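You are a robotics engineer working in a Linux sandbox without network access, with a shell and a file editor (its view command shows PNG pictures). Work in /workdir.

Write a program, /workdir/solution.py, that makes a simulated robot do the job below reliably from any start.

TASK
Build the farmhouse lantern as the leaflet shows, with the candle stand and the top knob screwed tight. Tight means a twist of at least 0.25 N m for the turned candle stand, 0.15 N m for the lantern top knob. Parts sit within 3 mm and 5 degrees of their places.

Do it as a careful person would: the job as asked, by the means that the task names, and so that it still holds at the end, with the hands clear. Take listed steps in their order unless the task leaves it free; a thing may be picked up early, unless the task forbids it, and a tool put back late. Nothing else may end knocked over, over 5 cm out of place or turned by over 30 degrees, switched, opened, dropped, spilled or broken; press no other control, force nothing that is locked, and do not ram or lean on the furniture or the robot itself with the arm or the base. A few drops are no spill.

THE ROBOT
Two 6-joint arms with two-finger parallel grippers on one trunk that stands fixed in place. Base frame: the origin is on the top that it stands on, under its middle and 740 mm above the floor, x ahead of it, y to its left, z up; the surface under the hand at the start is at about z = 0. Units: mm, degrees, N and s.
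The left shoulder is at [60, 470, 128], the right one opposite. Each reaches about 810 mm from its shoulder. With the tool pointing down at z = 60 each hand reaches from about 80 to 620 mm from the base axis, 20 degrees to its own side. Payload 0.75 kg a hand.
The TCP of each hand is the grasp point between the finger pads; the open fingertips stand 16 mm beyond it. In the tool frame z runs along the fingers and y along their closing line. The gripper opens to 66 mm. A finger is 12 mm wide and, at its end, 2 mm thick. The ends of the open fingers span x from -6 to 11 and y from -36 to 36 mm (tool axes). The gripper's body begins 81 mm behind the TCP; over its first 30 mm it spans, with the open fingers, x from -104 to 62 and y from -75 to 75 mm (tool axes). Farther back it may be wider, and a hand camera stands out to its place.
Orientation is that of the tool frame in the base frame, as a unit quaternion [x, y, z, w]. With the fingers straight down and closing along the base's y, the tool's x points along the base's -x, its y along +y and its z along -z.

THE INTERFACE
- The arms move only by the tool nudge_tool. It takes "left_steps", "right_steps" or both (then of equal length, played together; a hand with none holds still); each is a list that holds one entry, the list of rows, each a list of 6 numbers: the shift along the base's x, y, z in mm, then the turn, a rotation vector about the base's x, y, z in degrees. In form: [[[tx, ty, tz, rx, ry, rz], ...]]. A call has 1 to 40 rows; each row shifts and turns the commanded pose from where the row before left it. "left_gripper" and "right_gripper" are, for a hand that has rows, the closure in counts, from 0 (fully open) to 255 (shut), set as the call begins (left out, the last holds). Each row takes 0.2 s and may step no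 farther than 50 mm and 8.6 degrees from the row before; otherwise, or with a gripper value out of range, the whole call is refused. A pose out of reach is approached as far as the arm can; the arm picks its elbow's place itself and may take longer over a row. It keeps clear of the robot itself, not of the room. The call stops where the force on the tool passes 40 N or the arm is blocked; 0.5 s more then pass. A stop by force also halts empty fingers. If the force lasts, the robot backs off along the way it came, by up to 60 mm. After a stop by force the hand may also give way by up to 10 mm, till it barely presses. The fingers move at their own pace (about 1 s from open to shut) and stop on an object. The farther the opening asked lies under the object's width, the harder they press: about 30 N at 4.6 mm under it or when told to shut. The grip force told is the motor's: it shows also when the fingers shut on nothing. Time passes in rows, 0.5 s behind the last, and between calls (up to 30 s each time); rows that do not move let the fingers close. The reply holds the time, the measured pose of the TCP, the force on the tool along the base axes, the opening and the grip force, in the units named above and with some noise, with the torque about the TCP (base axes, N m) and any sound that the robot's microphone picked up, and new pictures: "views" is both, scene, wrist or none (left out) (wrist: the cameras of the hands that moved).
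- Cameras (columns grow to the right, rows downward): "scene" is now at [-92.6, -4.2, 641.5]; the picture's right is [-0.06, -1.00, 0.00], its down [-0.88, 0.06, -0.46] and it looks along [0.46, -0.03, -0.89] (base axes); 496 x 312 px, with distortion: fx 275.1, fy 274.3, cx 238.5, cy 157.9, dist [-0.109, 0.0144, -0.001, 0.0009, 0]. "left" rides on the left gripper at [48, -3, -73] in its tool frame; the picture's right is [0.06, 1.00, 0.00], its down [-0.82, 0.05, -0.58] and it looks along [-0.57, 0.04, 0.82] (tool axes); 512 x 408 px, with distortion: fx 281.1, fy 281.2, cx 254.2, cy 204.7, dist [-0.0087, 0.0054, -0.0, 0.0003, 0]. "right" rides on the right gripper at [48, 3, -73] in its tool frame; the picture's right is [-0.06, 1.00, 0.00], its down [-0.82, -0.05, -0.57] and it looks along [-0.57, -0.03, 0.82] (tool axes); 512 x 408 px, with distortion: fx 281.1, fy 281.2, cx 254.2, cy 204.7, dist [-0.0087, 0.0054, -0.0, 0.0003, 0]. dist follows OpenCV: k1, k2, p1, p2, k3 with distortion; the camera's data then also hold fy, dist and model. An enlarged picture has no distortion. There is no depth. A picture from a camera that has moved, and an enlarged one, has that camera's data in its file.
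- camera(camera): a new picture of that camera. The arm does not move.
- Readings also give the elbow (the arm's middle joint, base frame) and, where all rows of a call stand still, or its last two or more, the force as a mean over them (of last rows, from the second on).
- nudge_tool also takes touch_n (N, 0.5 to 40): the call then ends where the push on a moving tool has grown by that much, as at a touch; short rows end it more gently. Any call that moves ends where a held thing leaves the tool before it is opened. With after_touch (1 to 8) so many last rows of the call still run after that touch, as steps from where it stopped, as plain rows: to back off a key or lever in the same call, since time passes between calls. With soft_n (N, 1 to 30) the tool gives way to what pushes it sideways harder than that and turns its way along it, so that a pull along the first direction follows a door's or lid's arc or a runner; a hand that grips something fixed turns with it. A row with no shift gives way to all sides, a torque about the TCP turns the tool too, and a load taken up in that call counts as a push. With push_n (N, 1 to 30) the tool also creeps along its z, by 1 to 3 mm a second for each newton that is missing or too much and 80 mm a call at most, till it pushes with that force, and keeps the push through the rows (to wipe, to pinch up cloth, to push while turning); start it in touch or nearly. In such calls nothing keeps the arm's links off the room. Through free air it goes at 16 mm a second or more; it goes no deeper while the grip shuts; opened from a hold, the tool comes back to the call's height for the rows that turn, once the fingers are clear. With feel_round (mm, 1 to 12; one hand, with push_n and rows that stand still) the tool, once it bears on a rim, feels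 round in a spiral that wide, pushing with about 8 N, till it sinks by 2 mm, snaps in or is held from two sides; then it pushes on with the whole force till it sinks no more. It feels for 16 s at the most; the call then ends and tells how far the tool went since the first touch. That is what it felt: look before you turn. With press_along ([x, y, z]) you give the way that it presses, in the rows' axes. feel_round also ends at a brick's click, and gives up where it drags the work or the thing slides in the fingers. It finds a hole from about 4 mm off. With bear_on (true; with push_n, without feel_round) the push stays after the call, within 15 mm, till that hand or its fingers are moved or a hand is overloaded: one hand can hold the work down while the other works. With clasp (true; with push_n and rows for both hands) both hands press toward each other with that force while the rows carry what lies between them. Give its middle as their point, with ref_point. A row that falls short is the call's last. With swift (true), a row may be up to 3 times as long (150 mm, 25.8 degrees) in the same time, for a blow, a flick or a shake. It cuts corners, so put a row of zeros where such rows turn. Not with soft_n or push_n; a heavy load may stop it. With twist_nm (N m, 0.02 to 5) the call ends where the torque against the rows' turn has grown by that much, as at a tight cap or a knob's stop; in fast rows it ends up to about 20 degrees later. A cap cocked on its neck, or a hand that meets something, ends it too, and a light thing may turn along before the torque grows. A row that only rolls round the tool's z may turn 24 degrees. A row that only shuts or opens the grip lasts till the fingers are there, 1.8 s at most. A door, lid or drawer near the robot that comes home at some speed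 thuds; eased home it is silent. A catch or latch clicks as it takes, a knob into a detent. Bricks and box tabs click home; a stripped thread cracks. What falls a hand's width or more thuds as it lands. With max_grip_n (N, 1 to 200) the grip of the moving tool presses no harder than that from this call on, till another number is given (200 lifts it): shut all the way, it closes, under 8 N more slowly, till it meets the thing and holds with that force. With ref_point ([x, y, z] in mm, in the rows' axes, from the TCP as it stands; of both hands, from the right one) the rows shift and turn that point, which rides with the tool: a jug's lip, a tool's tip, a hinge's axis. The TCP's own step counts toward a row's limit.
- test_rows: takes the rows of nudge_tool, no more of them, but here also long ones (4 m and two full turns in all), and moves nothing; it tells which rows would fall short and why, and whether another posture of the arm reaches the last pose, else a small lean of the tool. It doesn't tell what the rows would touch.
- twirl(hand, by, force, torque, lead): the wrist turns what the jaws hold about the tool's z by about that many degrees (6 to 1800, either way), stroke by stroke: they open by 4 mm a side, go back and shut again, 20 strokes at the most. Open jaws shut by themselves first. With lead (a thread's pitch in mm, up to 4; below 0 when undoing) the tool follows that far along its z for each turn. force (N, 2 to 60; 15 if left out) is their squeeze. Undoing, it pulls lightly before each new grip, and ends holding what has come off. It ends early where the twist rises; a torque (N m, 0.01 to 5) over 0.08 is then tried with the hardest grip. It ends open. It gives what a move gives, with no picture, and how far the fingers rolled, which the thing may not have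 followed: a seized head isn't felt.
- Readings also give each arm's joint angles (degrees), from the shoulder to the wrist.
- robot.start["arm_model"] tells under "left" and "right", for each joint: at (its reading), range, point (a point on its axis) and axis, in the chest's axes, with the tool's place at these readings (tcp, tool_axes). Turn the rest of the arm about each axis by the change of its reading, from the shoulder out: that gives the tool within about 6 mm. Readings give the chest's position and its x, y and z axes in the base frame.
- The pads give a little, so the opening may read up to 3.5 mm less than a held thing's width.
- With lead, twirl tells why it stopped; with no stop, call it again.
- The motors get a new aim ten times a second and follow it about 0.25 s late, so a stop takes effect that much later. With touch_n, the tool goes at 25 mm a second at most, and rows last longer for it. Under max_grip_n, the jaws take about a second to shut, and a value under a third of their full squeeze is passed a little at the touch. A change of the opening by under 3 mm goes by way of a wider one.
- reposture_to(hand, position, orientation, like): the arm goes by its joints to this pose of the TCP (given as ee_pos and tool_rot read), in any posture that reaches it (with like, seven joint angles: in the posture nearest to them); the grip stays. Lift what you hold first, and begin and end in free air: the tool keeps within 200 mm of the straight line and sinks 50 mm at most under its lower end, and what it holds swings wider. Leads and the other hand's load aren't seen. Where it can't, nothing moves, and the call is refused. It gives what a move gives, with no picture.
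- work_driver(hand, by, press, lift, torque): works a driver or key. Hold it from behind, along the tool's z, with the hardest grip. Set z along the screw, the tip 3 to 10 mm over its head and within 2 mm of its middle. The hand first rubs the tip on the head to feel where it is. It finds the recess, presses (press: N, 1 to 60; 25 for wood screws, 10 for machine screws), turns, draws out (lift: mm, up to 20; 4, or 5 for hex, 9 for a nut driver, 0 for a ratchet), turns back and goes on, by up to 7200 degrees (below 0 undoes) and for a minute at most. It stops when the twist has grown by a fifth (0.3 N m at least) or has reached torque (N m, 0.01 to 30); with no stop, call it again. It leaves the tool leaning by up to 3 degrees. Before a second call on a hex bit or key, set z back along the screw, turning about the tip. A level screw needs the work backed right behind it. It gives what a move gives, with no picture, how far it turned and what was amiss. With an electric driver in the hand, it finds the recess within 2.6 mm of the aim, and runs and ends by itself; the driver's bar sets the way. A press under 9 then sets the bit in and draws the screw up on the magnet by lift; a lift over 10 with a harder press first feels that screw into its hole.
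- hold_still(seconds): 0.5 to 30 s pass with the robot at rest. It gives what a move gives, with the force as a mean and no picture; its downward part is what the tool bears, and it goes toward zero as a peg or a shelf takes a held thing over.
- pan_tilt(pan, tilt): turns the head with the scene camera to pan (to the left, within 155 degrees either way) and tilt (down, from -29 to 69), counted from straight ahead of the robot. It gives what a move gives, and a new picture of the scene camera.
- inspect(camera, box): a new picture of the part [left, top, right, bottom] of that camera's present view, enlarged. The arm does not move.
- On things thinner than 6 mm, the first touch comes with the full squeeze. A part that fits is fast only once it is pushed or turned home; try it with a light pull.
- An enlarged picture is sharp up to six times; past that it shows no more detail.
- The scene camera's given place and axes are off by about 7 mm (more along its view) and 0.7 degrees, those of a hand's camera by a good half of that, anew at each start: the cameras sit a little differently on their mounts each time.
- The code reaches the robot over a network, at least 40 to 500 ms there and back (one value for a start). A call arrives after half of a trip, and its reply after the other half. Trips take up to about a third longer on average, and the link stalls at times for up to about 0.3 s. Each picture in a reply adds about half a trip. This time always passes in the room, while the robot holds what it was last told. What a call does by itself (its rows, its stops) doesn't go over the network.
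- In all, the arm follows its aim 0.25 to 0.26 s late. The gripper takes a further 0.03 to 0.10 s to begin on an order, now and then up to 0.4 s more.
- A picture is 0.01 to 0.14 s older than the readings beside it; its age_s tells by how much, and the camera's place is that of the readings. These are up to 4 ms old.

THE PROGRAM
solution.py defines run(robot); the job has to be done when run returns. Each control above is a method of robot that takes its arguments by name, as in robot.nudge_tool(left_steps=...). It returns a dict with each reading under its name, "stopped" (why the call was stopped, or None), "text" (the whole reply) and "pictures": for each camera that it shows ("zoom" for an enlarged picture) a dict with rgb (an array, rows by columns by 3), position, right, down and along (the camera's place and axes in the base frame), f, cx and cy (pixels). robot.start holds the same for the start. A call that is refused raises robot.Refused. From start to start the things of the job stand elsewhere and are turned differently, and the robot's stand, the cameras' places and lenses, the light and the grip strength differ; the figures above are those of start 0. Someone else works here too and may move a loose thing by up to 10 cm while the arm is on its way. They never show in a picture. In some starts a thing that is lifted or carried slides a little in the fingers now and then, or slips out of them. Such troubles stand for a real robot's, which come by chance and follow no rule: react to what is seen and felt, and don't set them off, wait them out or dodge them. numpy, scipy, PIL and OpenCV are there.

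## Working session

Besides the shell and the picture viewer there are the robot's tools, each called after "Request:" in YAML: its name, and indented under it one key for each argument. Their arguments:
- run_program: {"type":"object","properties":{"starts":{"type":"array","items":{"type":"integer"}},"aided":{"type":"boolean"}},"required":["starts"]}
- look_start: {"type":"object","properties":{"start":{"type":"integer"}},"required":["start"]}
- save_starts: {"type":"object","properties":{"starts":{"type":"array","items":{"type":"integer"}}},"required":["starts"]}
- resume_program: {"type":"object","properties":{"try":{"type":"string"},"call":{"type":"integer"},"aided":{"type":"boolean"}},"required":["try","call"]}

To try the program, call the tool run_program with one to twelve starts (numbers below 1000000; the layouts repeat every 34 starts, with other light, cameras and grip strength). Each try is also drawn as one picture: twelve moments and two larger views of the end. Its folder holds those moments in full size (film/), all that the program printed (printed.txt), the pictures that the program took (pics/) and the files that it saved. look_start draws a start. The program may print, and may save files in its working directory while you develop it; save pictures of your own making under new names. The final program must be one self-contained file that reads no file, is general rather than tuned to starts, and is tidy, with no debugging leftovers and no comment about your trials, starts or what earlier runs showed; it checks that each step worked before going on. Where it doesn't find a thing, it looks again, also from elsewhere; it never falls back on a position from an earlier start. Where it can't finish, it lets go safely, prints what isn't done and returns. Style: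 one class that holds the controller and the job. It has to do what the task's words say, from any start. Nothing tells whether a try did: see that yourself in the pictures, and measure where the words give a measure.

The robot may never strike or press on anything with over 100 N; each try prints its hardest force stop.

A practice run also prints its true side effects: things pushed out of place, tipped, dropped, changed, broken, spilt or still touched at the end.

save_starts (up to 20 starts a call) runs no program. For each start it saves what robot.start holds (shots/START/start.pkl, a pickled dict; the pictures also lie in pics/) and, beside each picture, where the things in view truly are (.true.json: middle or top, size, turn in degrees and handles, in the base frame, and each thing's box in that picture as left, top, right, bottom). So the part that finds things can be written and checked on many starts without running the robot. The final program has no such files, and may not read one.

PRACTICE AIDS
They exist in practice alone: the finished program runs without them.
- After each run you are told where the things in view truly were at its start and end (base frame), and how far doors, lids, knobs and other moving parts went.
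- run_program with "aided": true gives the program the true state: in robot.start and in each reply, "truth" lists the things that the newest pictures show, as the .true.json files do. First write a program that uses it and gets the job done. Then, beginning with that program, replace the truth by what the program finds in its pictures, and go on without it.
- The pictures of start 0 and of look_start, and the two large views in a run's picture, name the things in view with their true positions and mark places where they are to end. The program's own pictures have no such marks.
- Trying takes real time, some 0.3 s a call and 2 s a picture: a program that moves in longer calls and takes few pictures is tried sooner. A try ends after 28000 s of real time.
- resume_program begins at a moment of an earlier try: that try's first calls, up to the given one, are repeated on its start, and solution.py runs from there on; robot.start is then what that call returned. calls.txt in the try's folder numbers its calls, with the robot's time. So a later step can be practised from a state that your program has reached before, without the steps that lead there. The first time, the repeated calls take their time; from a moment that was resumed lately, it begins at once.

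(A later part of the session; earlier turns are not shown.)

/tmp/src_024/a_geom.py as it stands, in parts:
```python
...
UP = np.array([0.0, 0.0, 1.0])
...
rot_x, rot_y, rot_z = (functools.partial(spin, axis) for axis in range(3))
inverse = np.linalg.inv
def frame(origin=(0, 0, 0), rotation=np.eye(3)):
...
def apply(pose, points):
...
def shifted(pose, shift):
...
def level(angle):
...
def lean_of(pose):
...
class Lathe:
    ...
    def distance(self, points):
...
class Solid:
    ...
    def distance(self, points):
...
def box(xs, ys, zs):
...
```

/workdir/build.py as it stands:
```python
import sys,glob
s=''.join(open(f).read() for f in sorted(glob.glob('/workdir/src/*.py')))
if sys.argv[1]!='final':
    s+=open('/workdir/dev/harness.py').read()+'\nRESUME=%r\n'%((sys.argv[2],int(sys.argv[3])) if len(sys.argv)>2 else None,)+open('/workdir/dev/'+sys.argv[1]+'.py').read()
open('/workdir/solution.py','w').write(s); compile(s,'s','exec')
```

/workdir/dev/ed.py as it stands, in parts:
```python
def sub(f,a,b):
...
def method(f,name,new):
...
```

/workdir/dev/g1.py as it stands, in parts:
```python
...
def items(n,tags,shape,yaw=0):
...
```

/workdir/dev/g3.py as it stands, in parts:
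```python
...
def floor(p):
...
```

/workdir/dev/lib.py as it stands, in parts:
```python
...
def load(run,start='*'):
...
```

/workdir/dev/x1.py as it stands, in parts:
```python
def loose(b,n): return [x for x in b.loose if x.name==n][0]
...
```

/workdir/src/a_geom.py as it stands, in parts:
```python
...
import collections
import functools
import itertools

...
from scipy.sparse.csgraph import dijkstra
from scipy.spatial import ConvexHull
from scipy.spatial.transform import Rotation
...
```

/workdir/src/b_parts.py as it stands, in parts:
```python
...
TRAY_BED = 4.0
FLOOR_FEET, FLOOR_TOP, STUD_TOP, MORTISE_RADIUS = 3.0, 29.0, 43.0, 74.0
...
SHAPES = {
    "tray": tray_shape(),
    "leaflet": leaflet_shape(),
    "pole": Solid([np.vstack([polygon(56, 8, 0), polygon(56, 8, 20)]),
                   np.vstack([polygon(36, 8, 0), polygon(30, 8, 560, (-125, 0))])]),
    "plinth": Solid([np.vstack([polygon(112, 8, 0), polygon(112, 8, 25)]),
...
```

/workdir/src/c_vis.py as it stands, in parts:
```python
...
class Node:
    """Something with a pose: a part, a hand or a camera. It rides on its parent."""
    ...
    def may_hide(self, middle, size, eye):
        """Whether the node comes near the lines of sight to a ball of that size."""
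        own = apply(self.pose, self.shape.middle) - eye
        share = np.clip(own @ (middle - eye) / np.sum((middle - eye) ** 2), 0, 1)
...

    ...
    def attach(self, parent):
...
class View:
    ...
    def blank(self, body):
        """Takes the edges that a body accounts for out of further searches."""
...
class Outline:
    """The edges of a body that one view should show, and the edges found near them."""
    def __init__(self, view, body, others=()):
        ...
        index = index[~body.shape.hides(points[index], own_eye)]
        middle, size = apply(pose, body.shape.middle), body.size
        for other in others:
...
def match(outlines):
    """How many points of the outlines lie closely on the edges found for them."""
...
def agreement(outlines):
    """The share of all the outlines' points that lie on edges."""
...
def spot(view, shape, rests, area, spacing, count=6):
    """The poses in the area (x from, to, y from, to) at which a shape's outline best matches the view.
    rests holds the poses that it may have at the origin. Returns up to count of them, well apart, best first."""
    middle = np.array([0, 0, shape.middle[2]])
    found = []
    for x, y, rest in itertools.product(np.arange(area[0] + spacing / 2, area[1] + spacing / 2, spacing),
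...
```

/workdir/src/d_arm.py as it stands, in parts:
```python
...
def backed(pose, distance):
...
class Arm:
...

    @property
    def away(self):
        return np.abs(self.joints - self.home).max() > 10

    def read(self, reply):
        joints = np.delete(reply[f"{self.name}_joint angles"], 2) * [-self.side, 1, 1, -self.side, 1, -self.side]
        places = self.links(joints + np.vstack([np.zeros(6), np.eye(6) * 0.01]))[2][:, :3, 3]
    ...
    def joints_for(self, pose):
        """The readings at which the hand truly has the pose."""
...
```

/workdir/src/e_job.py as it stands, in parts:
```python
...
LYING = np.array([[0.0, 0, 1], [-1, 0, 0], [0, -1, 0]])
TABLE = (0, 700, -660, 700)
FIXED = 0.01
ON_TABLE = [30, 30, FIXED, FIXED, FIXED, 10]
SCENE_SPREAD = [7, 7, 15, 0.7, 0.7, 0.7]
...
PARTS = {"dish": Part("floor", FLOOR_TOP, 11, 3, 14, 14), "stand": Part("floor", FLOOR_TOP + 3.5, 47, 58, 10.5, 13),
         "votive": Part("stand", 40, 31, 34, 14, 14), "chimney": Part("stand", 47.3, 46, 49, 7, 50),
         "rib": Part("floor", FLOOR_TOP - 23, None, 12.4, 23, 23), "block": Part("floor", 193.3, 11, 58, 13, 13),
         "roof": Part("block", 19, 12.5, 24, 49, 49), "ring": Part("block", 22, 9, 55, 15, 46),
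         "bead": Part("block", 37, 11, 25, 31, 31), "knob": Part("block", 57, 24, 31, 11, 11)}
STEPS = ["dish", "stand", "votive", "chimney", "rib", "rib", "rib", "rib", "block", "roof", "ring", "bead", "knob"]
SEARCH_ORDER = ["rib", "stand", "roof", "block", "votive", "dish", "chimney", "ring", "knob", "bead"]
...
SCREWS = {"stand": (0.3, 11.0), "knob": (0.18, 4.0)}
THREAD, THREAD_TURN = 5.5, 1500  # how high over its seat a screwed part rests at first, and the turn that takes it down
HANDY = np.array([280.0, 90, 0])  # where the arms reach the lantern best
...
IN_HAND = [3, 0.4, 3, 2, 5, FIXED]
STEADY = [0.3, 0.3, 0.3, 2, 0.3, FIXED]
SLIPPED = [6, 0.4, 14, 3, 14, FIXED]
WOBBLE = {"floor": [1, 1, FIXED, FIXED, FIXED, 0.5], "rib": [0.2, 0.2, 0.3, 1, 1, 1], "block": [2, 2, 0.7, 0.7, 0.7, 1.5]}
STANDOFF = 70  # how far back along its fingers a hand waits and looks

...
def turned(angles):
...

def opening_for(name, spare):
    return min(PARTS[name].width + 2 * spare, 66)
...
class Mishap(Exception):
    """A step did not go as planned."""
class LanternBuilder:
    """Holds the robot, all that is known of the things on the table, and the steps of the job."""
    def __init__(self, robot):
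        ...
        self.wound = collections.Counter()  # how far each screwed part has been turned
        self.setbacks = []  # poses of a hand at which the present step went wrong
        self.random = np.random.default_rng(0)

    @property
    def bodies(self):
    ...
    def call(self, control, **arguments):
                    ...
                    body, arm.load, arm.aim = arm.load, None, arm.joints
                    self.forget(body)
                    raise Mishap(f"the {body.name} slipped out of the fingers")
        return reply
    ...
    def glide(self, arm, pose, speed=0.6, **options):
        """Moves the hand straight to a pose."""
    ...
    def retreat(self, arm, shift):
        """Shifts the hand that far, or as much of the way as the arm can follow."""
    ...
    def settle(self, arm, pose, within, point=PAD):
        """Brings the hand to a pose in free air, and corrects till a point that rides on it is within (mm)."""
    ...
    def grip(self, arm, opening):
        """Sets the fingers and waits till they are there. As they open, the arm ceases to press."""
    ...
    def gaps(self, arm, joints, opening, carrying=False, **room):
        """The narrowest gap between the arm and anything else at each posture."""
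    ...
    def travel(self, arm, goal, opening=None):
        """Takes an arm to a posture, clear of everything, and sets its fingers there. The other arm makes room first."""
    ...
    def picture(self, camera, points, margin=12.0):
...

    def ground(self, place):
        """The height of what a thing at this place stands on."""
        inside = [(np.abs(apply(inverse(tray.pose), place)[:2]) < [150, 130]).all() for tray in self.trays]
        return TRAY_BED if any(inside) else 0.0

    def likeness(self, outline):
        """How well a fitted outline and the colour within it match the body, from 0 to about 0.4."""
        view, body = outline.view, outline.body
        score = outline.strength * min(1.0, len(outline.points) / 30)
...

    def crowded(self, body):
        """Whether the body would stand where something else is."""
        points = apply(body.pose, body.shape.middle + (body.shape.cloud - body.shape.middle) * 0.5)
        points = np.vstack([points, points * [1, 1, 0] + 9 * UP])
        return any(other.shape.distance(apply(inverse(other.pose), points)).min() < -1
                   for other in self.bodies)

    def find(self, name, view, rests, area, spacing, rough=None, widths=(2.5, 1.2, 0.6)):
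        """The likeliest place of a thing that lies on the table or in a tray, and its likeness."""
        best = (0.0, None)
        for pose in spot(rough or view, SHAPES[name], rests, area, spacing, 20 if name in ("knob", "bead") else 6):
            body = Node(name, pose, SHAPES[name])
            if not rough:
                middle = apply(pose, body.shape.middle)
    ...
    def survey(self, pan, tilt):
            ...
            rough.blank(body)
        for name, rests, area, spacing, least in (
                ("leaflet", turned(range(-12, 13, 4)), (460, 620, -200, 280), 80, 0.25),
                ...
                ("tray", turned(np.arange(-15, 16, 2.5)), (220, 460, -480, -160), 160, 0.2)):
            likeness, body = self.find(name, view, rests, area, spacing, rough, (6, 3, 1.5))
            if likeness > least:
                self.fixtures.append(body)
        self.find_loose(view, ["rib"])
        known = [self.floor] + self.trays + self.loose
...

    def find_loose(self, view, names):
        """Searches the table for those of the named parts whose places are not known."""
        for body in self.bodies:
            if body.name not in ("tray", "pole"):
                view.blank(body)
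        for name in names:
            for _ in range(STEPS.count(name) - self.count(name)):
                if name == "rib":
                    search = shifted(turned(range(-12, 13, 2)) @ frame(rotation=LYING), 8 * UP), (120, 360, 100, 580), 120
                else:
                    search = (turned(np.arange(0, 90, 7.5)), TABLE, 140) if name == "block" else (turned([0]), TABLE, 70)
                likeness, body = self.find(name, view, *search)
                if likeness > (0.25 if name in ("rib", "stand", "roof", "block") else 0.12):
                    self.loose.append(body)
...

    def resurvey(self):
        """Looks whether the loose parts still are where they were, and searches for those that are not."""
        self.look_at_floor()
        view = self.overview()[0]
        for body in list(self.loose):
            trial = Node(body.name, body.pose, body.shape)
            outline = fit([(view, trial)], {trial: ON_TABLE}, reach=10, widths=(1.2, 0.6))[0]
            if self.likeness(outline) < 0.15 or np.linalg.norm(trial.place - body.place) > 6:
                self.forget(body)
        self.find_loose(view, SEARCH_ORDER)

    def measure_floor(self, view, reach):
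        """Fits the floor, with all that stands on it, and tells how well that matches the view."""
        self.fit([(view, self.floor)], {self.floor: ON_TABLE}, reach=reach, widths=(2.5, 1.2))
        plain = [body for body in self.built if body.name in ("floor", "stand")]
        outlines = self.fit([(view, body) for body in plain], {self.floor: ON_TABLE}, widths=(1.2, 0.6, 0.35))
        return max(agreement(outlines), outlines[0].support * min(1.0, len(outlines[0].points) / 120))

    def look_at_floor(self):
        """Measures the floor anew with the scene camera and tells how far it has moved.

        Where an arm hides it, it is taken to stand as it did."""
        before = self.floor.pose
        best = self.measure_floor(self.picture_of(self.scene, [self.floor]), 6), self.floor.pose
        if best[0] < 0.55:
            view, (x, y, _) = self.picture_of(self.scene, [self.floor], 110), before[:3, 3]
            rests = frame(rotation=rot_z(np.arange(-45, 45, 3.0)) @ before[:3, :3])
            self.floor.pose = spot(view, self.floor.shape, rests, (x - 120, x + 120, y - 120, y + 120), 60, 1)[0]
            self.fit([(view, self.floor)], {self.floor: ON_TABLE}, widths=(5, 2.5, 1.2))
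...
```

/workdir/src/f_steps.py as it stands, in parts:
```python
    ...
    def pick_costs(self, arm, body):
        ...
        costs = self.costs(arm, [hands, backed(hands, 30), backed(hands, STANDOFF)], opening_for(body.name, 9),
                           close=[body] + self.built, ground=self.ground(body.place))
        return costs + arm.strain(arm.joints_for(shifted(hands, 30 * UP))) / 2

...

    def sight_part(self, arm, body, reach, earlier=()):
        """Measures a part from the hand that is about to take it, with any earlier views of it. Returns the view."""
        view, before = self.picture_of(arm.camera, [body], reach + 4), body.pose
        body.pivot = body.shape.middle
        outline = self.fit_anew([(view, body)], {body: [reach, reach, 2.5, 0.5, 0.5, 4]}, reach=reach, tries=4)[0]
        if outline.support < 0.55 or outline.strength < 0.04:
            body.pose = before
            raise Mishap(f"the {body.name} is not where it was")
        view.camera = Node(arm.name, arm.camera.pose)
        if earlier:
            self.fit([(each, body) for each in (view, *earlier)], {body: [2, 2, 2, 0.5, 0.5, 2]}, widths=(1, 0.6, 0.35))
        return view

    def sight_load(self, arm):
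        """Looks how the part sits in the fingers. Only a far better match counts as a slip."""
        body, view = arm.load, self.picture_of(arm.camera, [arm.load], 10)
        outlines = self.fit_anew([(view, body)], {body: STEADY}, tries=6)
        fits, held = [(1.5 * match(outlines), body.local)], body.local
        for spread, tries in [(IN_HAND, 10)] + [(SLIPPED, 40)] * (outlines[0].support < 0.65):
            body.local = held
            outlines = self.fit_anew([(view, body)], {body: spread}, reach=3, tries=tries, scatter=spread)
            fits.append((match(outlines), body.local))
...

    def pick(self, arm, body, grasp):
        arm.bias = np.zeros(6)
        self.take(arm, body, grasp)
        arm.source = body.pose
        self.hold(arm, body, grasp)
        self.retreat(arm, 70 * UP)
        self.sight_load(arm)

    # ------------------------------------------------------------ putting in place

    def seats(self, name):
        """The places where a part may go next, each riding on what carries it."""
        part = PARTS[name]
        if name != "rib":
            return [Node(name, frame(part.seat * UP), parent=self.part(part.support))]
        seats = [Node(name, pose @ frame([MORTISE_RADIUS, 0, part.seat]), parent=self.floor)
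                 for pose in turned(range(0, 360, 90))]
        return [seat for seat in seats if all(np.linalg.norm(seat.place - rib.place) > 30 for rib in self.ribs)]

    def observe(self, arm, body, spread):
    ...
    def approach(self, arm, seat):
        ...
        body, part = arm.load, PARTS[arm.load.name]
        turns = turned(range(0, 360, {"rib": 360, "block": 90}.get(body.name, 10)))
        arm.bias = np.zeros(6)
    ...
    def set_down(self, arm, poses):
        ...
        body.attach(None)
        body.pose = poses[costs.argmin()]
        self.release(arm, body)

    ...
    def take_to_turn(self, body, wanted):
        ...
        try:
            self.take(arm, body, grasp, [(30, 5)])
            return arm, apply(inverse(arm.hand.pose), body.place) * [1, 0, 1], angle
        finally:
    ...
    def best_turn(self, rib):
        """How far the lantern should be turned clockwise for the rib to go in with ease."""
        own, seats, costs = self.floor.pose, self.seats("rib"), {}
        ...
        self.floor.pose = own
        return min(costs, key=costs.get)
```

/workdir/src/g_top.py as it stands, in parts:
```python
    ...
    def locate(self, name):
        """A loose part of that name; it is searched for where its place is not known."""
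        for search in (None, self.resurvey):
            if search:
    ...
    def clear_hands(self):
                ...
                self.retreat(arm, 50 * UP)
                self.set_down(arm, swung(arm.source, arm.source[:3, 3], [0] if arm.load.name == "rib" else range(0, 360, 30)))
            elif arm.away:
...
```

```bash
cd /workdir/dev && python3 - <<'E'
from ed import *
sub('e','''THREAD, THREAD_TURN =''','''# The angles from upright at which a part may come to lie after a fall.
FALLS = {"stand": (86, 180), "votive": (90,), "chimney": (90,), "bead": (90,), "knob": (88,), "block": (90, 117),
         "roof": (180,), "dish": (180,), "ring": ()}
THREAD, THREAD_TURN =''')
sub('e','''def opening_for(name, spare):''','''def symmetries(name):
    return turned(range(0, 360, {"rib": 360, "block": 90}.get(name, 10)))


def rests(name, fallen=False):
    """Stacks of poses in which a part may lie at the origin: first as it is laid out, then as it may have fallen."""
    if name == "rib":
        headings = np.arange(0, 360, 4.0) if fallen else np.arange(-12, 13, 2.0)
        stacks = [rot_z(headings) @ LYING @ rot_z(flank) for flank in (0, 180)[:1 + fallen]]
    else:
        stacks = [rot_z(np.arange(0, 90, 7.5) if name == "block" else [0.0])]
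        stacks += [rot_z(np.arange(0, 360, 360.0 if lean == 180 else 12.0)) @ rot_y(lean) for lean in FALLS[name] * fallen]
    shape = SHAPES[name]
    return [frame(np.c_[-axes[:, :2] @ shape.middle, -(axes[:, 2] @ shape.corners.T).min(axis=1)], axes) for axes in stacks]


def resting_height(name):
    return THREAD * (name in SCREWS)


def opening_for(name, spare):''')
sub('c','''    middle = np.array([0, 0, shape.middle[2]])
    found = []''','''    middle, found = shape.middle, []''')
sub('c','''    @property
    def size(self):''','''    @property
    def middle(self):
        return apply(self.pose, self.shape.middle)

    @property
    def size(self):''')
sub('c','''own = apply(self.pose, self.shape.middle) - eye''','''own = self.middle - eye''')
sub('c','''middle, size = apply(pose, body.shape.middle), body.size''','''middle, size = body.middle, body.size''')
sub('e','''        self.setbacks = []  # poses of a hand at which the present step went wrong
''','''        self.setbacks = []  # poses of a hand at which the present step went wrong
        self.ghosts = []  # parts that were not there when a hand came for them
        self.lost = {}  # where the parts that have gone missing last were
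''')
method('e','ground','''
    def ground(self, place):
        """The height of what a thing at this place stands on."""
        if np.linalg.norm((place - self.floor.place)[:2]) < 95:
            return FLOOR_TOP
        inside = [(np.abs(apply(inverse(tray.pose), place)[:2]) < [150, 130]).all() for tray in self.trays]
        return TRAY_BED if any(inside) else 0.0
''')
method('e','crowded','''
    def crowded(self, body):
        """Whether the body would stand where something else is."""
        points = apply(body.pose, body.shape.middle + (body.shape.cloud - body.shape.middle) * 0.5)
        points = np.vstack([points, points * [1, 1, 0] + (self.ground(body.middle) + 7) * UP])
        return any(other.shape.distance(apply(inverse(other.pose), points)).min() < -1
                   for other in self.bodies if other.name != "tray" or body.name not in self.lost)

    def room_at(self, places, without):
        """How far each of the places on the table is from everything else."""
        points = np.vstack([apply(body.pose, body.shape.cloud) for body in self.bodies if body not in without])
        return KDTree(points[:, :2]).query(places[:, :2])[0]
''')
method('f','room_at','')
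sub('a','from scipy.spatial import ConvexHull','from scipy.spatial import ConvexHull, KDTree')
method('e','find','''
    def find(self, name, view, poses, area, spacing, rough=None, widths=(2.5, 1.2, 0.6)):
        """The likeness and the likeliest place of a thing that lies in the area, in one of the poses."""
        best = (0.0, None)
        for pose in spot(rough or view, SHAPES[name], poses, area, spacing, 20 if name in ("knob", "bead") else 6):
            body = Node(name, pose, SHAPES[name])
            body.pivot, sight = body.shape.middle, view.camera.place - body.middle
            if not rough:
                body.pose = shifted(pose, sight * self.ground(body.middle) / sight[2])
            likeness = self.likeness(fit([(view, body)], {body: ON_TABLE}, widths=widths)[0])
            likeness /= 1 + 2 * sum(ghost.name == name and np.linalg.norm(ghost.middle - body.middle) < 15
                                    and ghost.pose[:3, 2] @ body.pose[:3, 2] > 0.8 for ghost in self.ghosts)
            if likeness > best[0] and (rough or not self.crowded(body)):
                best = (likeness, body)
        return best
''')
sub('e','''        for name, rests, area, spacing, least in (''','''        for name, poses, area, spacing, least in (''')
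sub('e','''self.find(name, view, rests, area, spacing, rough, (6, 3, 1.5))''','''self.find(name, view, poses, area, spacing, rough, (6, 3, 1.5))''')
sub('e','''            rests = frame(rotation=rot_z(np.arange(-45, 45, 3.0)) @ before[:3, :3])
            self.floor.pose = spot(view, self.floor.shape, rests,''','''            poses = frame(rotation=rot_z(np.arange(-45, 45, 3.0)) @ before[:3, :3])
            self.floor.pose = spot(view, self.floor.shape, poses,''')
method('e','count','''
    def missing(self, name):
        """How many parts of that name have no known place."""
        return STEPS.count(name) - sum(body.name == name for body in self.bodies)
''')
sub('e','''    def find_loose(self, view, names):''','''    def lose(self, body):
        self.forget(body)
        self.lost[body.name] = body.middle

    def search(self, view, name):
        """The likeness and the likeliest place of a loose part. One that was lost may have fallen, most likely nearby."""
        areas = [(180, 440, 100, 580) if name == "rib" else TABLE]
        if name in self.lost:
            x, y, _ = self.lost[name]
            areas = [(x - 210, x + 210, y - 210, y + 210), TABLE]
        found = []
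        for area in areas:
            for poses in rests(name, name in self.lost):
                found.append(self.find(name, view, poses, area, 70 if len(poses) == 1 else 140))
            if max(likeness for likeness, _ in found) > 0.3:
                break
        return max(found, key=lambda item: item[0])

    def find_loose(self, view, names):''')
method('e','find_loose','''
    def find_loose(self, view, names):
        """Searches a view for those of the named parts whose places are not known."""
        for body in self.bodies:
            if body.name not in ("tray", "pole") and not (body is self.floor and self.lost):
                view.blank(body)
        for name in names:
            for _ in range(self.missing(name)):
                likeness, body = self.search(view, name)
                if likeness > (0.25 if name in ("rib", "stand", "roof", "block") else 0.12):
                    self.loose.append(body)
                    view.blank(body)
''')
method('e','resurvey','''
    def resurvey(self):
        """Looks whether the loose parts still are where they were, and searches for those that are not."""
        view = self.overview()[0]
        for body in list(self.loose):
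            known = body.pose
            if len(Outline(view, body, self.built).points) > 0.7 * len(Outline(view, body).points):
                outline = fit([(view, body)], {body: ON_TABLE}, reach=10, widths=(1.2, 0.6))[0]
                if self.likeness(outline) < 0.15 or np.linalg.norm(body.place - known[:3, 3]) > 6:
                    self.lose(body)
                body.pose = known
        self.find_loose(view, SEARCH_ORDER)

    def scout(self):
        """Searches with the hands' cameras for the parts that are still missing."""
        for arm, (x, y) in itertools.product(self.arms, LOOKOUTS):
            if not any(map(self.missing, PARTS)):
                return
            for joints in self.viewpoints(arm, np.array([x, y * arm.side, 0.0]), (45, 60, 75), (300, 360))[:1]:
                self.travel(arm, joints, 66)
                view = self.picture(arm.camera, apply(arm.camera.pose, box([-99, 99], [-99, 99], [50])))
                view.camera = Node(arm.name, arm.camera.pose)
                self.find_loose(view, SEARCH_ORDER)
        self.ghosts.clear()
''')
sub('e','''FIXED = 0.01
''','''LOOKOUTS = [(470, 60), (400, 400), (170, 180)]  # where a hand's camera searches, with y toward its own side
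FIXED = 0.01
''')
sub('e','''                    self.forget(body)
                    raise Mishap(f"the {body.name} slipped out of the fingers")''','''                    self.lose(body)
                    raise Mishap(f"the {body.name} slipped out of the fingers")''')
# ---- steps
method('f','sight_part','''
    def sight_part(self, arm, body, reach, earlier=()):
        """Measures a part from the hand that is about to take it, with any earlier views of it. Returns the view."""
        view, before = self.picture_of(arm.camera, [body], reach + 4), body.pose
        body.pivot = body.shape.middle
        outlines = self.fit_anew([(view, body)], {body: [reach, reach, 2.5, 0.5, 0.5, 4]}, reach=reach, tries=4)
        if body.name in self.lost and not earlier:
            flat, body.pose = (1.15 * match(outlines), body.pose, outlines), before
            outlines = self.fit_anew([(view, body)], {body: ASKEW}, reach=reach, tries=30, scatter=ASKEW)
            _, body.pose, outlines = max(flat, (match(outlines), body.pose, outlines), key=lambda item: item[0])
        if outlines[0].support < 0.55 or outlines[0].strength < 0.04:
            body.pose = before
            if body in self.loose:
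                self.lose(body)
                self.ghosts.append(body)
            raise Mishap(f"the {body.name} is not where it was")
        view.camera = Node(arm.name, arm.camera.pose)
        if earlier:
            self.fit([(each, body) for each in (view, *earlier)], {body: [2, 2, 2, 0.5, 0.5, 2]}, widths=(1, 0.6, 0.35))
        return view
''')
sub('e','''STEADY = [0.3,''','''ASKEW = [6, 6, 6, 8, 8, 12]
STEADY = [0.3,''')
method('f','pick','''
    def pick(self, arm, body, grasp):
        """Takes hold of a loose part, if the grasp still suits it when it is seen from close by."""
        arm.bias = np.zeros(6)
        self.travel(arm, arm.joints_for(backed(body.pose @ grasp, STANDOFF)), opening_for(body.name, 9))
        view, hand = self.sight_part(arm, body, 20), body.pose @ grasp
        room = {"close": self.bodies, "ground": self.ground(body.middle) - 3}
        if self.gaps(arm, arm.joints_for(body.pose @ grasp)[None], arm.opening, **room)[0] < -12:
            raise Mishap(f"the {body.name} lies otherwise than it seemed")
        self.settle(arm, backed(body.pose @ grasp, 24), 2.5)
        self.sight_part(arm, body, 4, [view])
        self.clasp(arm, body, grasp)
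        arm.source = body.pose
        self.hold(arm, body, grasp)

    def lift(self, arm):
        self.retreat(arm, 70 * UP)
        self.sight_load(arm)
''')
sub('f','''view, hand = self.sight_part(arm, body, 20), body.pose @ grasp''','''view = self.sight_part(arm, body, 20)''')
method('f','take','')
sub('f','''            self.take(arm, body, grasp, [(30, 5)])
''','''            self.travel(arm, arm.joints_for(backed(body.pose @ grasp, 30)), opening_for(body.name, 9))
            self.sight_part(arm, body, 5)
            self.clasp(arm, body, grasp)
''')
sub('f','''if body.name in self.lost and not earlier:''','''if body.name in self.lost and body in self.loose and not earlier:''')
sub('f','''ground=self.ground(body.place))
        return costs''','''ground=self.ground(body.middle))
        return costs''')
sub('f','''turns = turned(range(0, 360, {"rib": 360, "block": 90}.get(body.name, 10)))''','''turns = symmetries(body.name)''')
method('f','enter','''
    def push_home(self, arm, seat, offset=(0, 0)):
        """Takes the load down its guide, and tells how high it stays over the height at which it should rest."""
        rest = resting_height(arm.load.name)
        return self.sink(arm, seat, rest - 5, rest + 2, 0.15, offset) - rest

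    def enter(self, arm, seat):
        """Takes the load into its guide and down to the height at which it rests."""
        part, rest = PARTS[arm.load.name], resting_height(arm.load.name)
        depth = min(part.entry - rest + 3, 12)
        inside = part.entry + 1 - 0.6 * depth
        for attempt in range(6):
            offset = level(137 * attempt)[:2] * (attempt > 1) * attempt / 2.5
            self.hover(arm, seat, part.entry + 5, 2.0)
            if attempt:
                self.look_at_floor()
            self.observe(arm, arm.load, IN_HAND)
            if not np.isfinite(self.put_costs(arm, arm.load, seat.pose, inverse(arm.load.local)[None])[0]):
                raise Mishap(f"the {arm.load.name} has turned too far in the fingers")
            self.hover(arm, seat, part.entry + 3, 1.0, offset)
            if (self.sink(arm, seat, part.entry - depth, inside, 0.06, offset) < inside
                    and self.push_home(arm, seat, offset) < max(2, inside - 4 - rest)):
                return
            self.glide(arm, self.holding(arm, seat, part.entry + 5, offset), 0.3)
        raise Mishap(f"the {arm.load.name} does not go in")
''')
method('f','seated','''
    def shows(self, arm, body):
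        """Measures a part that is thought to be in the lantern, and tells whether it is there at all."""
        before = body.local
        if agreement(self.observe(arm, body, [0.2, 0.2, 2, 1, 1, 1] if body.name == "rib" else [1, 1, 2, 2, 2, 1])) > 0.52:
            return True
        body.local = before
        return False

    def seated(self, body, seat, leeway=2.3):
        off = inverse(seat.pose) @ body.pose
        return off[2, 3] < resting_height(body.name) + leeway and lean_of(off) < 4
''')
method('f','put','''
    def install(self, body, seat):
        """Notes a part as resting on its seat."""
        body.attach(seat.parent)
        body.local, body.pivot = shifted(seat.local, resting_height(body.name) * UP), 10 * UP
        self.forget(body)
        self.built.append(body)

    def leave(self, arm, seat):
        """Lets go of the load in its place. Where it stays high, the hand takes it again and works it down."""
        body = arm.load
        for leeway in (2.3, 3.0, 4.0):
            if not arm.load:
                self.clasp(arm, body, grasp)
                self.hold(arm, body, grasp)
                self.wiggle(arm, seat, resting_height(body.name) - 10, (0, 0))
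            grasp = inverse(body.local)
            self.install(body, seat)
            self.release(arm, body)
            if not self.shows(arm, body):
                break
            if self.seated(body, seat, leeway):
                return
        self.lose(body)
        raise Mishap(f"the {body.name} does not sit in its place")

    def put(self, arm, seat):
        """Puts the part that the hand has taken hold of in its place. It may be in its guide already."""
        off, turns = inverse(seat.pose) @ arm.load.pose, symmetries(arm.load.name)
        if np.hypot(*off[:2, 3]) < 4 and off[2, 3] < PARTS[arm.load.name].entry - 3:
            seat.local = seat.local @ turns[(turns[:, :3, 0] @ off[:3, 0]).argmax()]
            self.push_home(arm, seat)
        else:
            self.lift(arm)
            self.approach(arm, seat)
            self.enter(arm, seat)
        self.leave(arm, seat)
''')
method('f','set_down','''
    def spots(self, body, count):
        """Free places on the table, well apart and handy for both arms, at which a part may be set down."""
        places = box(range(130, 470, 30), range(-420, 421, 30), [0])
        room = self.room_at(places, [body])
        order = np.argsort(np.linalg.norm(places - [250, 0, 0], axis=1) - 3 * np.minimum(room - body.size, 60))
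        chosen = []
        for place in places[order[room[order] > body.size + 10]]:
            if len(chosen) < count and all(np.linalg.norm(place - other) > 100 for other in chosen):
                chosen.append(place)
        poses = rests(body.name)[0]
        return [shifted(poses[len(poses) // 2], place + self.ground(place) * UP) for place in chosen]

    def set_down(self, arm, poses):
        """Puts the load down on the table, in the first of these poses of it that the hand can give it."""
        body = arm.load
        for pose in poses:
            hands = pose @ symmetries(body.name) @ inverse(body.local)
            costs = self.costs(arm, [hands, backed(hands, 40), shifted(hands, 30 * UP)], opening_for(body.name, 5),
                               close=[body], ground=self.ground(apply(pose, body.shape.middle)) - 1.5)
            if np.isfinite(costs).any():
                break
        else:
            raise Mishap(f"the {body.name} cannot be set down")
        hand = hands[costs.argmin()]
        self.travel(arm, arm.joints_for(shifted(hand, 30 * UP)))
        self.settle(arm, shifted(hand, 12 * UP), 3)
        self.glide(arm, shifted(hand, -2 * UP), 0.2, pressing=True)
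        body.attach(None)
        body.pose = hand @ inverse(inverse(body.pose) @ arm.hand.pose)
        self.release(arm, body)

    def best_relay(self, body):
        """The cheapest way to a place on the table from which a part is easier to put in: cost, arm, grasp and place."""
        best, own = (np.inf, None, None, None), body.pose
        for pose in self.spots(body, 7):
            cost, arm, grasp, _ = self.best_carry(body, [Node(body.name, pose)])
            if cost < best[0]:
                body.pose = pose
                cost += self.best_turn(body)[0] if body.name == "rib" else self.best_carry(body, self.seats(body.name))[0]
                body.pose = own
                best = min(best, (cost, arm, grasp, pose), key=lambda item: item[0])
        return best
''')
sub('f','''        hand = hands[costs.argmin()]
''','''        hand = hands[costs.argmin()]
        pose = hand @ body.local
''')
sub('f','''        body.pose = hand @ inverse(inverse(body.pose) @ arm.hand.pose)
''','''        body.pose = pose
''')
sub('f','''        """How far the lantern should be turned clockwise for the rib to go in with ease."""''','''        """The cost of putting a rib in, and how far the lantern should first be turned clockwise for that."""''')
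sub('f','''        return min(costs, key=costs.get)''','''        return min((cost, angle) for angle, cost in costs.items())''')
open('/workdir/src/g_top.py','w').write('''    # ------------------------------------------------------------ checking and recovering

    def clear_hands(self):
        """Sets down what a hand holds, and takes both arms out of the way."""
        for arm in self.arms:
            if arm.load:
                self.retreat(arm, (PARTS[arm.load.name].clear + 15) * UP)
                self.sight_load(arm)
                self.set_down(arm, [arm.source] * (self.ground(arm.source[:3, 3]) < FLOOR_TOP) + self.spots(arm.load, 9))
            elif arm.away and self.gaps(arm, arm.joints[None], arm.opening)[0] < 15:
                self.grip(arm, min(arm.opening + 12, 66))
                self.retreat(arm, -40 * arm.hand.pose[:3, 2])
        for arm in self.arms:
            if arm.away:
                self.travel(arm, arm.home)

    def glimpse(self, body, spread):
        """The outline of a part in the lantern, fitted to a picture of the scene camera."""
        view = self.picture_of(self.scene, [body], 10 + 2 * spread[2])
        return self.fit_anew([(view, body)], {body: spread}, tries=10, scatter=spread)[0]

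    def examine(self, body):
        """Tells from a close look with a hand's camera whether a part is in the lantern."""
        for arm in sorted(self.arms, key=lambda arm: np.linalg.norm(arm.shoulder - body.middle)):
            for joints in self.viewpoints(arm, body.middle, (15, 30, 45), (body.size + 130, body.size + 170))[:1]:
                arm.bias = np.zeros(6)
                self.travel(arm, joints, 66)
                there = self.shows(arm, body)
                self.travel(arm, arm.home)
                if there:
                    return True
        return False

    def review(self):
        """Checks that each part that has been put in is still in its place."""
        self.look_at_floor()
        for body in self.built[1:]:
            known = body.local
            outline, body.local = self.glimpse(body, [0.7, 0.7, 1, 0.7, 0.7, 0.7]), known
            if (outline.support < 0.6 or outline.strength < 0.1) and not self.examine(body):
                self.lose(body)

    def search_seats(self, name):
        """Looks whether a part that was lost near the lantern has come to rest in its guide."""
        for seat in self.seats(name):
            if self.missing(name) and np.linalg.norm((self.lost.get(name, UP) - self.floor.place)[:2]) < 110:
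                body = Node(name, seat.pose, SHAPES[name])
                self.install(body, seat)
                outline = self.glimpse(body, [0.7, 0.7, PARTS[name].entry / 3, 1, 1, 1])
                if (outline.support < 0.4 and len(outline.points) > 40) or not self.examine(body):
                    self.forget(body)
                elif not self.seated(body, seat):
                    self.forget(body)
                    body.attach(None)
                    self.loose.append(body)

    def recover(self):
        """After a mishap: frees the hands, and finds out anew where everything is."""
        self.clear_hands()
        self.review()
        self.search_seats(self.undone()[0])
        self.resurvey()
        self.scout()

    # ------------------------------------------------------------ the job as a whole

    def undone(self):
        """The steps of the leaflet that are still to do, in their order."""
        done = collections.Counter(body.name for body in self.built if body.name not in SCREWS or body in self.tight)
        return [name for index, name in enumerate(STEPS) if done[name] < STEPS[:index + 1].count(name)]

    def work_on(self, name):
        """Takes a step of the leaflet, or prepares it."""
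        if name in SCREWS and self.part(name):
            return self.screw(self.part(name))
        bodies = [body for body in self.loose if body.name == name]
        if not bodies:
            raise Mishap(f"the {name} was not found")
        body = min(bodies, key=lambda body: np.linalg.norm(body.middle - self.floor.place))
        self.look_at_floor()
        cost, angle = self.best_turn(body) if name == "rib" else (np.inf, 0)
        if angle and cost < AWKWARD + 4:
            return self.turn_floor(angle)
        carry = self.best_carry(body, self.seats(name))
        cost, arm, grasp, pose = self.best_relay(body) if carry[0] > AWKWARD else carry
        if cost + 4 < carry[0]:
            self.pick(arm, body, grasp)
            self.lift(arm)
            return self.set_down(arm, [pose])
        cost, arm, grasp, seat = carry
        if arm is None:
            raise Mishap(f"no hand can take the {name} to its place")
        self.pick(arm, body, grasp)
        return self.put(arm, seat)

    def assemble(self):
        """Works through the leaflet. A step that goes wrong is tried again, in another way where there is one."""
        rounds, mishap = collections.Counter(), None
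        while steps := self.undone():
            rounds[len(steps)] += 1
            if rounds[len(steps)] > 12:
                raise mishap or Mishap(f"no headway is made with the {steps[0]}")
            try:
                if mishap:
                    self.recover()
                    mishap = None
                for name in self.undone()[:1]:
                    self.work_on(name)
                if len(self.undone()) < len(steps):
                    self.setbacks.clear()
                if not self.undone():
                    self.clear_hands()
                    self.review()
            except Mishap as trouble:
                mishap = trouble
                self.setbacks += [arm.hand.pose for arm in self.arms if arm.away]

    def prepare(self):
        """Surveys the table and calibrates the cameras and the arms; where that fails, with the head turned otherwise."""
        for pan, tilt in ((0, 58), (6, 54), (-6, 62)):
            try:
                self.survey(pan, tilt)
                self.calibrate_cameras()
                self.calibrate_arms()
                return self.scout()
            except Mishap as trouble:
                mishap = trouble
                self.clear_hands()
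        raise mishap

    def build(self):
        try:
            self.prepare()
            self.assemble()
        except Mishap as mishap:
            print(f"Giving up: {mishap}. Not done: {', '.join(self.undone())}.")
        with contextlib.suppress(Mishap):
            self.clear_hands()


def run(robot):
    LanternBuilder(robot).build()
''')
sub('a','import functools\n','import contextlib\nimport functools\n')
sub('e','''STANDOFF = 70''','''AWKWARD = 7  # a carry that costs more than this is weighed against one by way of another place
STANDOFF = 70''')
sub('e','''areas = [(180, 440, 100, 580) if''','''areas = [(180, 460, 100, 580) if''')
E
cd .. && python3 build.py x5 && grep -n 'self.count\|rests' src/*.py | cut -c1-150
```

```text
src/c_vis.py:297:def spot(view, shape, rests, area, spacing, count=6):
src/c_vis.py:300:    rests holds the poses that it may have at the origin. Returns up to count of them, well apart, best first."""
src/c_vis.py:303:                                        np.arange(area[2] + spacing / 2, area[3] + spacing / 2, spacing), rests):
src/e_job.py:33:THREAD, THREAD_TURN = 5.5, 1500  # how high over its seat a screwed part rests at first, and the turn that takes it down
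src/e_job.py:75:def rests(name, fallen=False):
src/e_job.py:435:            for poses in rests(name, name in self.lost):
src/f_steps.py:188:        """Takes the load into its guide and down to the height at which it rests."""
src/f_steps.py:270:        poses = rests(body.name)[0]
```

```bash
cd /workdir && ls -la src dev && wc -l src/*.py && cat build.py
```

```text
dev:
total 324
drwxr-xr-x 3 agent agent  4096 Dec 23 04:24 .
drwxr-xr-x 8 agent agent  4096 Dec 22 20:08 ..
drwxr-xr-x 2 agent agent  4096 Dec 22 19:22 __pycache__
-rw-r--r-- 1 agent agent  2234 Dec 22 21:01 a.txt
-rw-r--r-- 1 agent agent  1029 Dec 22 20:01 b.txt
-rw-r--r-- 1 agent agent  2590 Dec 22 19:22 base.py
-rw-r--r-- 1 agent agent  1528 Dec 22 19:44 c1.py
-rw-r--r-- 1 agent agent  1440 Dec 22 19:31 c2.py
-rw-r--r-- 1 agent agent   965 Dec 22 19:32 c3.py
-rw-r--r-- 1 agent agent   485 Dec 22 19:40 c4.py
-rw-r--r-- 1 agent agent   393 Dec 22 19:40 c5.py
-rw-r--r-- 1 agent agent 53256 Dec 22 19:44 cal.pkl
-rw-r--r-- 1 agent agent  1327 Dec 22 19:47 d1.py
-rw-r--r-- 1 agent agent  2026 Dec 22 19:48 d2.py
-rw-r--r-- 1 agent agent  2293 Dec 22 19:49 d3.py
-rw-r--r-- 1 agent agent  2282 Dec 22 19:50 d4.py
-rw-r--r-- 1 agent agent   634 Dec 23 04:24 ed.py
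-rw-r--r-- 1 agent agent  1810 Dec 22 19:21 g1.py
-rw-r--r-- 1 agent agent  1704 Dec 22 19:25 g2.py
-rw-r--r-- 1 agent agent  2675 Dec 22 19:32 g3.py
-rw-r--r-- 1 agent agent  2299 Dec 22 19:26 g4.py
-rw-r--r-- 1 agent agent  3013 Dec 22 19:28 g5.py
-rw-r--r-- 1 agent agent  1143 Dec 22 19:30 g6.py
-rw-r--r-- 1 agent agent   491 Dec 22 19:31 g7.py
-rw-r--r-- 1 agent agent  8067 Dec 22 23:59 harness.py
-rw-r--r-- 1 agent agent  4100 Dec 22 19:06 kin.py
-rw-r--r-- 1 agent agent  5342 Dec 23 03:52 lib.py
-rw-r--r-- 1 agent agent  1068 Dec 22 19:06 mont.py
-rw-r--r-- 1 agent agent   715 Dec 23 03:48 ov.py
-rw-r--r-- 1 agent agent  1595 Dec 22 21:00 p1.py
-rw-r--r-- 1 agent agent  1034 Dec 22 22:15 p2.py
-rw-r--r-- 1 agent agent  1113 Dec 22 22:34 p3.py
-rw-r--r-- 1 agent agent   986 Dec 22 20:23 plot.py
-rw-r--r-- 1 agent agent  1224 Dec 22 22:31 replay.py
-rw-r--r-- 1 agent agent  1663 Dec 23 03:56 replay2.py
-rw-r--r-- 1 agent agent  1131 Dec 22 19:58 t1.py
-rw-r--r-- 1 agent agent   280 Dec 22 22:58 t10.py
-rw-r--r-- 1 agent agent   843 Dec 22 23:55 t11.py
-rw-r--r-- 1 agent agent   894 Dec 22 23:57 t12.py
-rw-r--r-- 1 agent agent   764 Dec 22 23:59 t13.py
-rw-r--r-- 1 agent agent   825 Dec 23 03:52 t14.py
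-rw-r--r-- 1 agent agent  1283 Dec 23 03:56 t15.py
-rw-r--r-- 1 agent agent  1347 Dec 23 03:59 t16.py
-rw-r--r-- 1 agent agent   866 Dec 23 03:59 t17.py
-rw-r--r-- 1 agent agent  1908 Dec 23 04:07 t18.py
-rw-r--r-- 1 agent agent  1246 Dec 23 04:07 t19.py
-rw-r--r-- 1 agent agent   489 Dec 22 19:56 t2.py
-rw-r--r-- 1 agent agent  1160 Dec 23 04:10 t20.py
-rw-r--r-- 1 agent agent  1508 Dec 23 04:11 t21.py
-rw-r--r-- 1 agent agent  1461 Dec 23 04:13 t22.py
-rw-r--r-- 1 agent agent  1266 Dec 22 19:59 t3.py
-rw-r--r-- 1 agent agent  1125 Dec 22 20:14 t4.py
-rw-r--r-- 1 agent agent   582 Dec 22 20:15 t5.py
-rw-r--r-- 1 agent agent   829 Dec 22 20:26 t6.py
-rw-r--r-- 1 agent agent   386 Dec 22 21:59 t7.py
-rw-r--r-- 1 agent agent   873 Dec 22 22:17 t8.py
-rw-r--r-- 1 agent agent  1096 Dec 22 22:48 t9.py
-rw-r--r-- 1 agent agent   679 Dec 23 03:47 tk.py
-rwxr-xr-x 1 agent agent   383 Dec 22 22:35 tr.sh
-rw-r--r-- 1 agent agent  1444 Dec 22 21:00 x1.py
-rw-r--r-- 1 agent agent   578 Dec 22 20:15 x2.py
-rw-r--r-- 1 agent agent  1273 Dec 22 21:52 x3.py
-rw-r--r-- 1 agent agent   802 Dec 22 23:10 x4.py
-rw-r--r-- 1 agent agent   119 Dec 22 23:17 x5.py
-rw-r--r-- 1 agent agent  1118 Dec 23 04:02 x6.py

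src:
total 124
drwxr-xr-x 2 agent agent  4096 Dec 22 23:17 .
drwxr-xr-x 8 agent agent  4096 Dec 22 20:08 ..
-rw-r--r-- 1 agent agent 10635 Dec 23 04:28 a_geom.py
-rw-r--r-- 1 agent agent  5847 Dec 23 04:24 b_parts.py
-rw-r--r-- 1 agent agent 16709 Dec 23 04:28 c_vis.py
-rw-r--r-- 1 agent agent  9543 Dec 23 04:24 d_arm.py
-rw-r--r-- 1 agent agent 32594 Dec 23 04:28 e_job.py
-rw-r--r-- 1 agent agent 22626 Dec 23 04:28 f_steps.py
-rw-r--r-- 1 agent agent  6394 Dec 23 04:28 g_top.py
   242 src/a_geom.py
   111 src/b_parts.py
   321 src/c_vis.py
   158 src/d_arm.py
   577 src/e_job.py
   406 src/f_steps.py
   142 src/g_top.py
  1957 total
import sys,glob
s=''.join(open(f).read() for f in sorted(glob.glob('/workdir/src/*.py')))
if sys.argv[1]!='final':
    s+=open('/workdir/dev/harness.py').read()+'\nRESUME=%r\n'%((sys.argv[2],int(sys.argv[3])) if len(sys.argv)>2 else None,)+open('/workdir/dev/'+sys.argv[1]+'.py').read()
open('/workdir/solution.py','w').write(s); compile(s,'s','exec')
```

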